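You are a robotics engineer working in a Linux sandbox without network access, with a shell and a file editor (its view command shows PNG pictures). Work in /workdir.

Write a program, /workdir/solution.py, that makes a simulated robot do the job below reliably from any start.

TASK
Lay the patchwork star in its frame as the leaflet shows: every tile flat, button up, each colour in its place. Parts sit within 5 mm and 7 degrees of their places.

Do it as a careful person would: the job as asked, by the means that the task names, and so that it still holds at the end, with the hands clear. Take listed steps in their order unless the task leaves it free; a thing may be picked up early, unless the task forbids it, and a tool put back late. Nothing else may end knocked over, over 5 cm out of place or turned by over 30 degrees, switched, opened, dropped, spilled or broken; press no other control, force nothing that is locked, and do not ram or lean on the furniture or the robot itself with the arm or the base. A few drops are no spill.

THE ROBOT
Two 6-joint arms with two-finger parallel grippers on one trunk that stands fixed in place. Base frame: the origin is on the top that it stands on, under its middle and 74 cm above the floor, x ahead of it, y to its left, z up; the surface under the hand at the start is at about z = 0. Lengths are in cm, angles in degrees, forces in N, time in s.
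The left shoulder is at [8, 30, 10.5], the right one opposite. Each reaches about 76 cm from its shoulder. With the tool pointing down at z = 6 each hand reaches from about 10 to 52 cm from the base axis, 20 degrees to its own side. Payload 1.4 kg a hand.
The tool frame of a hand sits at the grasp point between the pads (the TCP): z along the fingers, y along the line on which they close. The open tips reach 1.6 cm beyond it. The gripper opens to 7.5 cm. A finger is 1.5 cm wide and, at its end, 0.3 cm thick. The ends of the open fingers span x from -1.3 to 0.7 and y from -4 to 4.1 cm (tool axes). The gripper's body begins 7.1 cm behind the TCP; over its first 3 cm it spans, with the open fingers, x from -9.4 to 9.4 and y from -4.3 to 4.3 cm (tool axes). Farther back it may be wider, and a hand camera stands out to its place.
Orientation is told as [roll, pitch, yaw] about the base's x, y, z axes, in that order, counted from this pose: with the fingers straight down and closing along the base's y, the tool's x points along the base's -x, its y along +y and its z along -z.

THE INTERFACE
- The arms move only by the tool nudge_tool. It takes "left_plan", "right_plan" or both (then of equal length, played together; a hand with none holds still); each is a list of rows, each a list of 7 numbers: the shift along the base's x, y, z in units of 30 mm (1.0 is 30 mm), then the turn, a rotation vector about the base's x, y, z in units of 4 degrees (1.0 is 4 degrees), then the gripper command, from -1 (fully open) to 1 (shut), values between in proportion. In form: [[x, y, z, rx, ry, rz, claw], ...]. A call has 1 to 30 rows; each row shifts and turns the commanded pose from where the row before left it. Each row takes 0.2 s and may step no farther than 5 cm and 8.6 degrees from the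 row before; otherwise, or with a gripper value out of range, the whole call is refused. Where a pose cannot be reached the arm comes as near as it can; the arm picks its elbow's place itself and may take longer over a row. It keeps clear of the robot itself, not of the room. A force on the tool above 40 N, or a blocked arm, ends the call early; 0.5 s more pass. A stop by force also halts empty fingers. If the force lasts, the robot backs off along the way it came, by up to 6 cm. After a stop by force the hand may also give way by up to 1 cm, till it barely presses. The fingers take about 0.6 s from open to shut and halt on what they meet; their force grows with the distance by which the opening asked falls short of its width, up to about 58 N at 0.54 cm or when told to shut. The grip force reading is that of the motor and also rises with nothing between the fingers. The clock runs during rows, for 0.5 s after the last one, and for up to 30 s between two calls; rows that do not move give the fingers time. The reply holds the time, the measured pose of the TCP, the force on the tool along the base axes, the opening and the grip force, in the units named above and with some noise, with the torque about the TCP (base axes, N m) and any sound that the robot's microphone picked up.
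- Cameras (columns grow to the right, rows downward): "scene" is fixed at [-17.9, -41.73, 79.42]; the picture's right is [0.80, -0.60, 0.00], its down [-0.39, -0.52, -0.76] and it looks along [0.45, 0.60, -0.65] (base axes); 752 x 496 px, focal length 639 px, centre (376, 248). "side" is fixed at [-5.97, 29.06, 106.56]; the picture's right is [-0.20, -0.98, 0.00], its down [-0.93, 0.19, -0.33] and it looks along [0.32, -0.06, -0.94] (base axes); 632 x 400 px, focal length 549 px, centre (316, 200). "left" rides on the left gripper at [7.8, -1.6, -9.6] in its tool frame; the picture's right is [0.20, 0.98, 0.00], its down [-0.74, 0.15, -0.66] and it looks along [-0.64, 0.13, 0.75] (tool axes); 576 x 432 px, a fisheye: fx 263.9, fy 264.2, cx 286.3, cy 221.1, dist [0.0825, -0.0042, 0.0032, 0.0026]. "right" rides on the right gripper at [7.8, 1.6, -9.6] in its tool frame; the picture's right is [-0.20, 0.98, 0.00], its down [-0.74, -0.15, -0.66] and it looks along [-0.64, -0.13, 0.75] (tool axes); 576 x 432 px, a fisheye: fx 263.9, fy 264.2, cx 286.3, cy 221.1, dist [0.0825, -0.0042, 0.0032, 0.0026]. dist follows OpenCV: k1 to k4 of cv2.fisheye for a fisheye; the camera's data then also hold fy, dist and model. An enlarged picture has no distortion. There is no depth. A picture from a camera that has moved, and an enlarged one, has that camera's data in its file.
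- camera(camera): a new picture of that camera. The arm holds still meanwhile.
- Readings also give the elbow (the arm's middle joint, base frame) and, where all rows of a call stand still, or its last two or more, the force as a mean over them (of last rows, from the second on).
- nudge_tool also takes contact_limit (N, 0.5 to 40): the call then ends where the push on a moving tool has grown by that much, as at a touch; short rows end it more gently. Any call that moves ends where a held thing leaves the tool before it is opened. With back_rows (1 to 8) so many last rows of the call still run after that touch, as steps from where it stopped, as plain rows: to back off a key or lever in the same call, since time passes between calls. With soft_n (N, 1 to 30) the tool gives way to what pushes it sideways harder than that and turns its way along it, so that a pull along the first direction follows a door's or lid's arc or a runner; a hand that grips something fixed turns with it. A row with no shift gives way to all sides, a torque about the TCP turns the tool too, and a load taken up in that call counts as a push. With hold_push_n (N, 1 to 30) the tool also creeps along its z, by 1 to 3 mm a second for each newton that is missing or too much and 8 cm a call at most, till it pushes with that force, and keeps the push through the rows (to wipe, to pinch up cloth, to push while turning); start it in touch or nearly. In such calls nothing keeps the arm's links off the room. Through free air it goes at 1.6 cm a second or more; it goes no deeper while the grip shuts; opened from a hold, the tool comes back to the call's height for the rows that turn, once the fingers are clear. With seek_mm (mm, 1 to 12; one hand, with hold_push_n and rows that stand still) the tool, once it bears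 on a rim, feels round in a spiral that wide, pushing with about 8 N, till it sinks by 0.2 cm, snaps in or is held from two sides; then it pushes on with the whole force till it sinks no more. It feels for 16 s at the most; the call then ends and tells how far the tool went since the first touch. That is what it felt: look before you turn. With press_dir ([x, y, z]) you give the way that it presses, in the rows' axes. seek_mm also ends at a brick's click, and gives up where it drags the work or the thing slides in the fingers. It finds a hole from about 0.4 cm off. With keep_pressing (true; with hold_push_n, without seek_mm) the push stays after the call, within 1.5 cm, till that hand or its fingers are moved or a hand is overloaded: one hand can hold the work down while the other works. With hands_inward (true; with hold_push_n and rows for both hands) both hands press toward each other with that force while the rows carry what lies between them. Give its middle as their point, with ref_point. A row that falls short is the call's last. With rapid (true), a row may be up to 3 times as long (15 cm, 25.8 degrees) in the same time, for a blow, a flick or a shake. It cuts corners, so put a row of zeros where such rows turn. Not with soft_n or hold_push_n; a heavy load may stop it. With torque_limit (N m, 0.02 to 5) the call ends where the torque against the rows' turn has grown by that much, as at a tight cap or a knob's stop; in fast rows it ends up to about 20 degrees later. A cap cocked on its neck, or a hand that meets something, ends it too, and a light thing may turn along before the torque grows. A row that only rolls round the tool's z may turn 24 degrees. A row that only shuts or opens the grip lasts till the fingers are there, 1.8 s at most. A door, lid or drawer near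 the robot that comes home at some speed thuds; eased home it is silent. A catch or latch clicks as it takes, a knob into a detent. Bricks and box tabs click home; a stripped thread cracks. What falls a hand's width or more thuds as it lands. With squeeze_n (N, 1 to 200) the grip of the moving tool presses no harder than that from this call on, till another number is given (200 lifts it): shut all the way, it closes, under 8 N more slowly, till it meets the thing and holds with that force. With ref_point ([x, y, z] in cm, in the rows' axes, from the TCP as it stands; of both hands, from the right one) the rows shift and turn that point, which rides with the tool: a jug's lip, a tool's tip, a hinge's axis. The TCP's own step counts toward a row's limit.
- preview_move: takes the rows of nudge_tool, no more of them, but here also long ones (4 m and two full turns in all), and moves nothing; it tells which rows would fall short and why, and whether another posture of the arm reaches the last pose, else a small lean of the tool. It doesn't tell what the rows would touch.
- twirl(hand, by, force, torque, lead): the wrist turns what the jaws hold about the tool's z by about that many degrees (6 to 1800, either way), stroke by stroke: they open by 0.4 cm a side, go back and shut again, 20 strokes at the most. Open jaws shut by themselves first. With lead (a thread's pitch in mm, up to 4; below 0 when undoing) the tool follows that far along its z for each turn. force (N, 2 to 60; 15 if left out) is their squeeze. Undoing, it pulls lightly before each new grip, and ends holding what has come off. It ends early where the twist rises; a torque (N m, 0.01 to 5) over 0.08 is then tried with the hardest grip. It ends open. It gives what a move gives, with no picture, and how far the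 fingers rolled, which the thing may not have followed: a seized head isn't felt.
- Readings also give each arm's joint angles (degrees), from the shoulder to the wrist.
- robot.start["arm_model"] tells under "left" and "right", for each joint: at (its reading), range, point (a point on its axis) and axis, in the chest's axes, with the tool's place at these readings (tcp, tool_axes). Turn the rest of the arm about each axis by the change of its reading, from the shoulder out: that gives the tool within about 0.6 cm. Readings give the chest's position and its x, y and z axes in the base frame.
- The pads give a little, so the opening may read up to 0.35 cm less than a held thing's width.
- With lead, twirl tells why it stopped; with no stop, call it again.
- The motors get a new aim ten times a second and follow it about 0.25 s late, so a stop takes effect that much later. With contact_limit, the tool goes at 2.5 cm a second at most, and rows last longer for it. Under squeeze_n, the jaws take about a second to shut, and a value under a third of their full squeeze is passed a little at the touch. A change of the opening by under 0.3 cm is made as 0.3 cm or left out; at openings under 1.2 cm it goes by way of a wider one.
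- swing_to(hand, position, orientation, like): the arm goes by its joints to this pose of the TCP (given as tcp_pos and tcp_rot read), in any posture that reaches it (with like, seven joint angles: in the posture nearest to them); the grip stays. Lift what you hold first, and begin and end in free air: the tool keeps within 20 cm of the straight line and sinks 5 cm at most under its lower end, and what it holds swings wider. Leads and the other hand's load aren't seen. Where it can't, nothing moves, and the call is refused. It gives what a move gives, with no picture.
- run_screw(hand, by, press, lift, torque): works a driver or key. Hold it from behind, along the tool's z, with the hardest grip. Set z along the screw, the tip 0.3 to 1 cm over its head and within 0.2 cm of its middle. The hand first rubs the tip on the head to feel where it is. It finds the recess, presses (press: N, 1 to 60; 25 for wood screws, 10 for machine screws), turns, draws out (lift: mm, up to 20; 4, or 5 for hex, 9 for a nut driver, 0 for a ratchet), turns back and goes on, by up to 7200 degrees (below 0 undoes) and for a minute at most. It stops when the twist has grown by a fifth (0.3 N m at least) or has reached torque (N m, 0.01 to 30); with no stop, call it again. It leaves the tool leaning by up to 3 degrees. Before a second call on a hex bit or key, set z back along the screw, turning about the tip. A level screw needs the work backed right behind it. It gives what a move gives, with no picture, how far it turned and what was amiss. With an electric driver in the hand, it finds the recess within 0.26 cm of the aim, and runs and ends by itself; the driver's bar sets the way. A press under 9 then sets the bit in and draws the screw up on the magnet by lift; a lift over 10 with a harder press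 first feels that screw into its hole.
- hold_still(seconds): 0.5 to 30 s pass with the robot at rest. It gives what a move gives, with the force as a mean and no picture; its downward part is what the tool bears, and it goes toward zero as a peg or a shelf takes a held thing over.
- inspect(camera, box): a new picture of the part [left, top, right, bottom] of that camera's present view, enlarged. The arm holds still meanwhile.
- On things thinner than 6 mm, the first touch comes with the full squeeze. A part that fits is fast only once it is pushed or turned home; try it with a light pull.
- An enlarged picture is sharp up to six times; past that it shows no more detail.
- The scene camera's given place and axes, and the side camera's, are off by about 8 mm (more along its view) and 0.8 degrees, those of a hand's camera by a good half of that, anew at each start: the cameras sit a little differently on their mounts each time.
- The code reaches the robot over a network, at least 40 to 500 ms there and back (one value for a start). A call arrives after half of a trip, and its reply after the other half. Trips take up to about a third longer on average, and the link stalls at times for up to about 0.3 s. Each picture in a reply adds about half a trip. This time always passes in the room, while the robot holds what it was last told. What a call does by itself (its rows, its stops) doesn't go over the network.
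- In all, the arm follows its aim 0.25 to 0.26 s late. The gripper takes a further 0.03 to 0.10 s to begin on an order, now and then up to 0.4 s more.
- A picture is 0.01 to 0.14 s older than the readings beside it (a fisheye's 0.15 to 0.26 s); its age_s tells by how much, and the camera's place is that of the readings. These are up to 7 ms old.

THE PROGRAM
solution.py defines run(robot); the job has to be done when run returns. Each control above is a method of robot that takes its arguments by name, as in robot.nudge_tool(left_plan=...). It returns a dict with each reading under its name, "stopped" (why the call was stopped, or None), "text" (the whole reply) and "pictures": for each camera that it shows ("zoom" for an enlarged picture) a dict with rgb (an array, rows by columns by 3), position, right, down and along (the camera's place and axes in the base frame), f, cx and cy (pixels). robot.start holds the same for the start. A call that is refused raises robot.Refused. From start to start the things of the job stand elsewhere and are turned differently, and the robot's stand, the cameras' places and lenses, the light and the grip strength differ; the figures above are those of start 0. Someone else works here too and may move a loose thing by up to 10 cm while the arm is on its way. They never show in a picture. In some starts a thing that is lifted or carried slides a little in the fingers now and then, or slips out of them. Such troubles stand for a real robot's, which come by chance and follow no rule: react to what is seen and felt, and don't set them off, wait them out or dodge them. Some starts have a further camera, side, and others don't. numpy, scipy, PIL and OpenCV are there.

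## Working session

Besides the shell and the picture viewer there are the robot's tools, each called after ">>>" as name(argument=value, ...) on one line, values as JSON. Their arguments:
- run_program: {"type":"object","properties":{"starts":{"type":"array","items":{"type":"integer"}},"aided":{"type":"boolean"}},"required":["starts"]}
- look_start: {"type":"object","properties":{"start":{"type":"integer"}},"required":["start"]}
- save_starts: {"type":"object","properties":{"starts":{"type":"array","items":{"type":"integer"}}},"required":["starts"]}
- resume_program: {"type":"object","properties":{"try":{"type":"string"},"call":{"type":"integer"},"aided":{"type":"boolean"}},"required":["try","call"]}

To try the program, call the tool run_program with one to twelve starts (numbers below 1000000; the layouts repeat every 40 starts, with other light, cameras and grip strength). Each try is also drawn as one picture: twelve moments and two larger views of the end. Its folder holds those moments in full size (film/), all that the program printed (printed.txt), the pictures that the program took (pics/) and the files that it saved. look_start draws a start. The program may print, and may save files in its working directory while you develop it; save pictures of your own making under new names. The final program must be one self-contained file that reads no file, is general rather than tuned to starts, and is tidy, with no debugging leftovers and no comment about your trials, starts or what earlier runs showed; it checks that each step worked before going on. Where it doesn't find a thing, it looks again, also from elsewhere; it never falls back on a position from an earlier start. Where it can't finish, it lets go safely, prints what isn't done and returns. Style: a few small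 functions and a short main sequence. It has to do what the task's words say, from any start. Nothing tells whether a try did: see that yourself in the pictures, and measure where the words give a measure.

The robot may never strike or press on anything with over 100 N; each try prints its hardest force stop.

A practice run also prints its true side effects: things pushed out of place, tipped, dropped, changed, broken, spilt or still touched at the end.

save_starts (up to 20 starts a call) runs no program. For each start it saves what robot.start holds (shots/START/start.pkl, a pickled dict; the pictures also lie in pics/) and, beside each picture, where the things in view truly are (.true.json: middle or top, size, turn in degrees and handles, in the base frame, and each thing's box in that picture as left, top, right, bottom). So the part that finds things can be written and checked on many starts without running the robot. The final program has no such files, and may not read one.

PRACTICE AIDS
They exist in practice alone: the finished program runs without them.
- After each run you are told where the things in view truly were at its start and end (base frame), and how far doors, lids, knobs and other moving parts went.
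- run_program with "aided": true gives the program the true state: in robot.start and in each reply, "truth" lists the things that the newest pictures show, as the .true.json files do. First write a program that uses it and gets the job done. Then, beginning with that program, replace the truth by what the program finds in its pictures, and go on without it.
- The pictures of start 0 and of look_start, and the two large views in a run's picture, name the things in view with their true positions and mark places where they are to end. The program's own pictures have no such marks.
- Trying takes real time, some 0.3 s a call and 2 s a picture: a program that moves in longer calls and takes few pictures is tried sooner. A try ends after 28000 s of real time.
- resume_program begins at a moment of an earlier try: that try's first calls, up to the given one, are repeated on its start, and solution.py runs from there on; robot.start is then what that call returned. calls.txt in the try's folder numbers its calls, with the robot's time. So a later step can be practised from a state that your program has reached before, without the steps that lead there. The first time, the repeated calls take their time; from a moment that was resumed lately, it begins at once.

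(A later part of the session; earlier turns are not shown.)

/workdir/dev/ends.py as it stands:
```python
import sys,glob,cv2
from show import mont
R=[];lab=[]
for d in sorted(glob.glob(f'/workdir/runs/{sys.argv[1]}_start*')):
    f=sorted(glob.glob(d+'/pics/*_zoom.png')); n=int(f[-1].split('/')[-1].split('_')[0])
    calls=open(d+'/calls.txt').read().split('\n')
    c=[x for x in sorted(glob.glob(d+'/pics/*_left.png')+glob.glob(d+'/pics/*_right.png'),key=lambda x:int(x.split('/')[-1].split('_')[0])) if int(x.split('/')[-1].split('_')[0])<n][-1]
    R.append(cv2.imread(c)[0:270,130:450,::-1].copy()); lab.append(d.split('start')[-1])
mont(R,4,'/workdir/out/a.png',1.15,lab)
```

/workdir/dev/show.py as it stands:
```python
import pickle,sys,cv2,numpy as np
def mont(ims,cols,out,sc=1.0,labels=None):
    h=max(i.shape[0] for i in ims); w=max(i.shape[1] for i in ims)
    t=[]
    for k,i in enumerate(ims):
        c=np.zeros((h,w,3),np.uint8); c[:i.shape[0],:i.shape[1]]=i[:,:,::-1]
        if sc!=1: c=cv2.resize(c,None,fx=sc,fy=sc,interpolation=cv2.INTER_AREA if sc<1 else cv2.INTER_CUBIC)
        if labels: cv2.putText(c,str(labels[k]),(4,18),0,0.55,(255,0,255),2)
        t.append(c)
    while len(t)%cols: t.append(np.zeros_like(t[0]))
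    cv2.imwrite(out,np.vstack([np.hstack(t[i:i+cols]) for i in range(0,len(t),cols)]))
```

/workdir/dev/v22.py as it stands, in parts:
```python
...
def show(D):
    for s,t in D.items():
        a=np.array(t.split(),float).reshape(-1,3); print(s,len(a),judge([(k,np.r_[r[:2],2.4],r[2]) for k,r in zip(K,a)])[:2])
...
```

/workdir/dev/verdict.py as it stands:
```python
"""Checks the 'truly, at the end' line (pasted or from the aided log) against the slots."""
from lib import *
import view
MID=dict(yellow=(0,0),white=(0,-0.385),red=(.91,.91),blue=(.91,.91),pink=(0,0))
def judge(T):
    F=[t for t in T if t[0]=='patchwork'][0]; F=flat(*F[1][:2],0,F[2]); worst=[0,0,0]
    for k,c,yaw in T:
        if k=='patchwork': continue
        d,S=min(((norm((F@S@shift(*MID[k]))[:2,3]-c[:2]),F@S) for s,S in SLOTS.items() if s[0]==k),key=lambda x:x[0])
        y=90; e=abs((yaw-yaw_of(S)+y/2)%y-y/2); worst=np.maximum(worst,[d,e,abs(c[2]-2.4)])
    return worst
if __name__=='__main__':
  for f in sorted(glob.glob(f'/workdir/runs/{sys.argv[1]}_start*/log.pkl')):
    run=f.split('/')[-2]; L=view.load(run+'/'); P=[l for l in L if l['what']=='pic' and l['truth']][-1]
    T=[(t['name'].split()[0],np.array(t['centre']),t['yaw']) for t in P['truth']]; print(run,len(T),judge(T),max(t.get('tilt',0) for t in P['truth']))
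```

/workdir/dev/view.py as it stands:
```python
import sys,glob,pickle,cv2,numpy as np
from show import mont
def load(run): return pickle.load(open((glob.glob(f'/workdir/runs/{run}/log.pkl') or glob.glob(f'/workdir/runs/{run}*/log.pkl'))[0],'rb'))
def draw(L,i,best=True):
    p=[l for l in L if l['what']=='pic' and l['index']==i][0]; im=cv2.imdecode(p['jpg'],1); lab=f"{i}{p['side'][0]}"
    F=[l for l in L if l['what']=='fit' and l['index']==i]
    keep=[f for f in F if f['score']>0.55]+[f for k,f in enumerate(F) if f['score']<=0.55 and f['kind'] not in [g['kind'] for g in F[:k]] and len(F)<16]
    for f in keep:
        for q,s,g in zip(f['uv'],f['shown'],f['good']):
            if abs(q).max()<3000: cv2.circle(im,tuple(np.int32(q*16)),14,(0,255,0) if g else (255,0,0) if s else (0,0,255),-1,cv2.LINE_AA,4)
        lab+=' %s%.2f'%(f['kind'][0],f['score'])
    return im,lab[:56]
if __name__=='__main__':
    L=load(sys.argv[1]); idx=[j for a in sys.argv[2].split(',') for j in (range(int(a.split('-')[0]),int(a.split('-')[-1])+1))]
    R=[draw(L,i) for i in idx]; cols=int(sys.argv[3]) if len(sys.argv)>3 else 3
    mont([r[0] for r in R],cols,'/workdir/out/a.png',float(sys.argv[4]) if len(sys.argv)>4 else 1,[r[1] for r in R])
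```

```bash
cd /workdir/dev; cat > v25.py <<'E'
from v22 import *
show({
165:"25.6 28.1 -84 25.6 28.2 -83 32.1 31.2 -84 22.6 34.7 6 19.1 25.1 96 28.5 21.6 -176 24.0 21.1 -84 32.6 26.8 6 27.2 35.2 96 18.6 29.7 -175 26.2 21.4 6 32.4 29.0 96 18.9 27.3 -84 24.9 34.9 -174 19.5 20.7 6 31.7 35.6 6",
168:"29.6 12.5 -84 29.7 12.6 -174 36.2 15.4 -84 26.7 19.0 6 32.8 6.0 -174 23.1 9.4 96 31.2 19.5 96 36.7 10.9 6 28.0 5.6 -84 22.6 14.1 -173 30.4 5.7 7 28.9 19.3 -174 22.9 11.8 -83 36.4 13.1 96 22.1 18.5 96 23.6 5.0 -84",
170:"26.7 26.7 -93 26.7 26.8 -93 33.6 28.8 -93 24.6 33.7 -3 19.8 24.7 87 28.5 19.8 178 33.4 24.0 -3 29.3 33.4 87 24.0 20.0 -93 20.0 29.4 177 26.9 33.5 177 33.5 26.3 87 19.9 27.0 -93 26.2 19.9 -3 33.8 33.2 -3 19.5 20.3 -3",
172:"30.3 13.7 -86 30.4 13.8 -175 36.9 16.4 -86 27.5 20.3 4 23.7 10.8 94 33.1 7.1 -176 32.1 20.7 93 37.3 11.8 4 23.5 15.6 -175 28.6 6.7 -86 30.9 7.0 4 37.1 14.1 94 29.8 20.5 -176 23.5 13.2 -86 23.0 20.0 -176 37.6 7.4 -86",
173:"27.8 7.8 -93 28.0 7.9 177 34.8 9.8 -93 26.1 14.7 -3 20.9 5.7 87 29.8 1.0 177 34.5 5.1 -3 30.6 14.5 87 21.3 10.5 177 25.2 1.1 -93 34.6 7.3 87 28.3 14.6 177 27.6 1.0 -3 21.1 8.1 -93 20.7 1.3 -3 34.3 0.6 -93",
174:"31.2 13.1 -93 31.3 13.2 -93 38.1 15.1 -93 29.1 20.0 -3 24.3 11.1 86 33.2 6.2 177 33.8 19.8 87 37.9 10.4 -3 24.4 15.7 177 28.5 6.4 -92 31.0 6.3 -3 31.5 19.9 177 38.0 12.6 87 24.4 13.4 -93 38.3 19.6 87 24.1 6.6 -93",
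176:"30.0 2.7 -90 30.1 2.8 180 36.8 5.0 -90 27.8 9.5 0 23.2 0.3 90 32.2 -4.2 -180 36.8 0.3 0 32.4 9.5 90 23.3 5.0 180 27.6 -4.1 -90 36.8 2.6 90 29.8 -4.2 0 30.2 9.5 180 23.2 2.6 -90 36.8 9.4 90 23.2 -4.1 -90",
177:"31.3 2.4 -94 31.3 2.4 -94 33.1 -4.6 176 38.3 4.2 -93 29.6 9.2 -4 24.4 0.5 86 28.6 -4.3 -94 37.9 -0.4 -4 34.1 9.0 86 24.6 5.2 176 38.1 1.8 86 30.9 -4.4 -4 31.7 9.2 176 24.5 2.7 -94 24.0 -3.9 -4 37.6 -4.9 -94",
179:"30.5 -8.0 -91 30.4 -7.9 -91 37.4 -5.8 -89 28.2 -1.1 -1 23.6 -10.2 90 32.7 -14.9 180 37.3 -10.5 -1 33.0 -1.2 89 23.7 -5.6 179 28.1 -14.8 -90 30.6 -1.2 179 30.3 -14.8 -1 37.3 -8.2 89 23.7 -7.9 -91 23.6 -14.7 -1 23.8 -1.1 -1",
184:"31.1 21.6 -90 31.0 21.7 -91 33.2 14.7 180 37.8 23.9 -91 28.9 28.4 0 24.3 19.3 90 28.7 14.8 -91 37.8 19.2 -1 33.4 28.4 90 24.3 24.0 179 24.3 21.5 -90 30.9 14.8 0 37.9 21.8 90 31.1 28.4 180 37.8 28.3 -1 24.4 28.5 -1",
185:"33.8 2.8 -100 33.9 2.9 -101 41.0 3.9 -100 32.8 9.9 -11 26.7 1.7 80 34.8 -4.3 170 40.1 -0.8 -11 37.1 9.1 79 27.5 6.3 169 30.2 -3.5 -101 35.0 9.5 170 40.5 1.5 80 27.1 3.9 -100 32.6 -3.9 -10 41.7 8.3 -10 39.3 -5.1 -100",
188:"30.5 3.8 -85 30.4 3.6 -84 33.4 -2.8 -175 37.0 6.8 -84 27.5 10.3 5 23.9 0.8 96 28.9 -3.3 -85 37.4 2.0 6 32.2 10.8 95 23.4 5.5 -175 23.7 3.0 -85 29.7 10.5 -175 37.2 4.5 96 31.2 -3.0 5 36.6 11.2 -85 24.3 -3.6 -84",
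})
E
python v25.py; python ends.py 025; cmp ../solution.py ../runs/025_start188/solution.py && echo same; grep -c "DEV\|DEBUG" ../solution.py
```

```text
165 16 [0.28 2.  ]
168 16 [0.24 1.  ]
170 16 [0.24 1.  ]
172 16 [0.17 1.  ]
173 16 [0.24 0.  ]
174 16 [0.21 1.  ]
176 16 [0.25 0.  ]
177 16 [0.18 1.  ]
179 16 [0.2 2. ]
184 16 [0.25 1.  ]
185 16 [0.2 1. ]
188 16 [0.22 1.  ]
same
0
```

View /workdir/out/a.png

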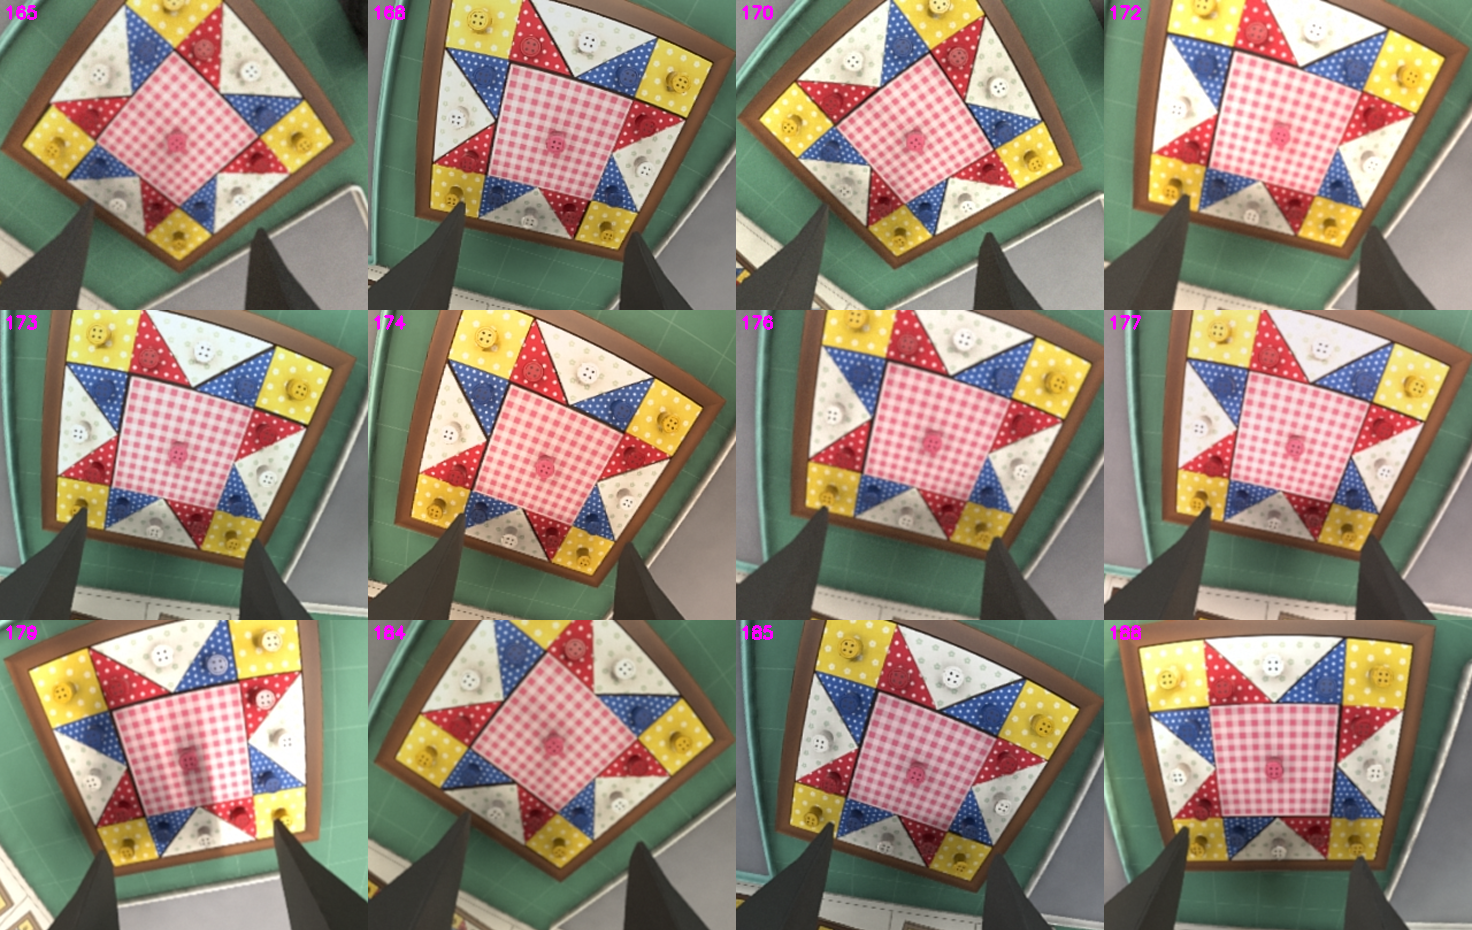

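```bash
cd /workdir; python - <<'E'
import cv2,glob,numpy as np,sys
sys.path.insert(0,'dev')
import view
L=view.load('020_start33/'); p=[l for l in L if l['what']=='pic' and l['index']==91][0]
a=cv2.imdecode(p['jpg'],1)[...,::-1]; a=cv2.resize(a[235:430,381:576],None,fx=3.2,fy=3.2,interpolation=cv2.INTER_CUBIC); a=cv2.rotate(a,cv2.ROTATE_180)
f=sorted(glob.glob('runs/025_start188/pics/*_left.png')+glob.glob('runs/025_start188/pics/*_right.png'),key=lambda x:int(x.split('/')[-1].split('_')[0]))[-1]
b=cv2.imread(f); b=cv2.resize(b,(int(576*a.shape[0]/432),a.shape[0]))
cv2.imwrite('out/a.png',np.hstack([a,b]))
E
```

```text
(no output)
```

View /workdir/out/a.png

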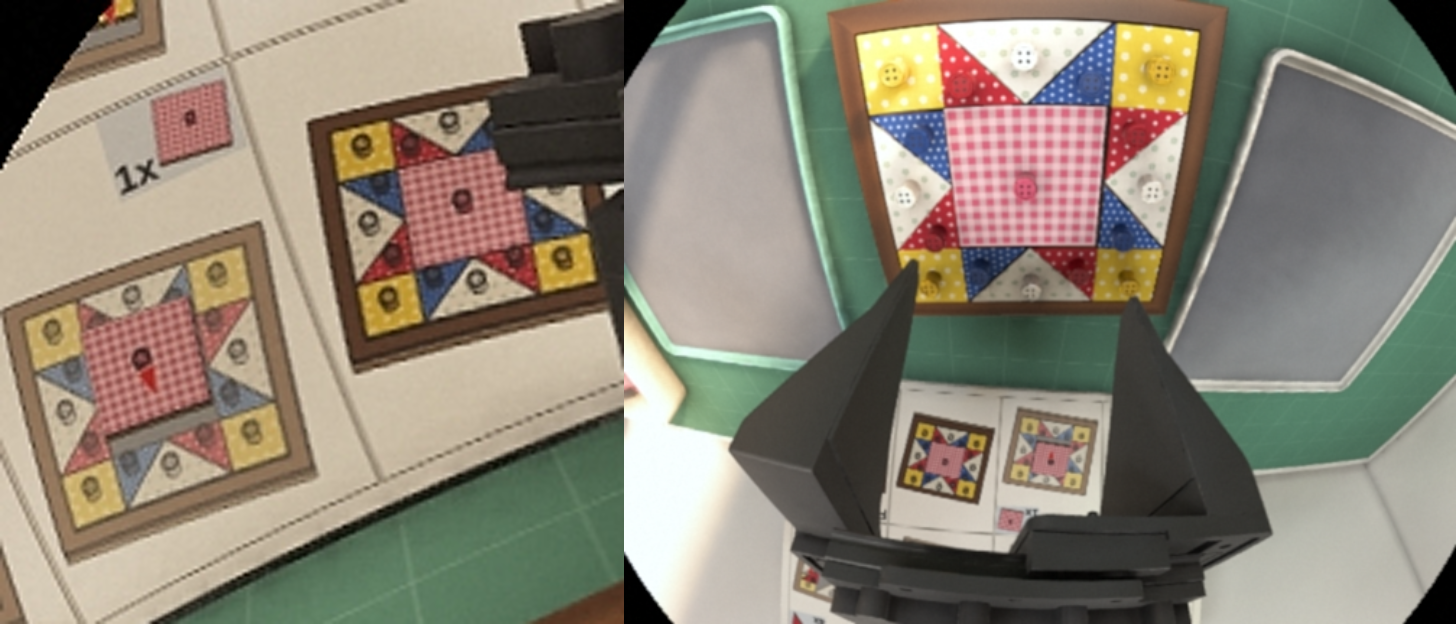

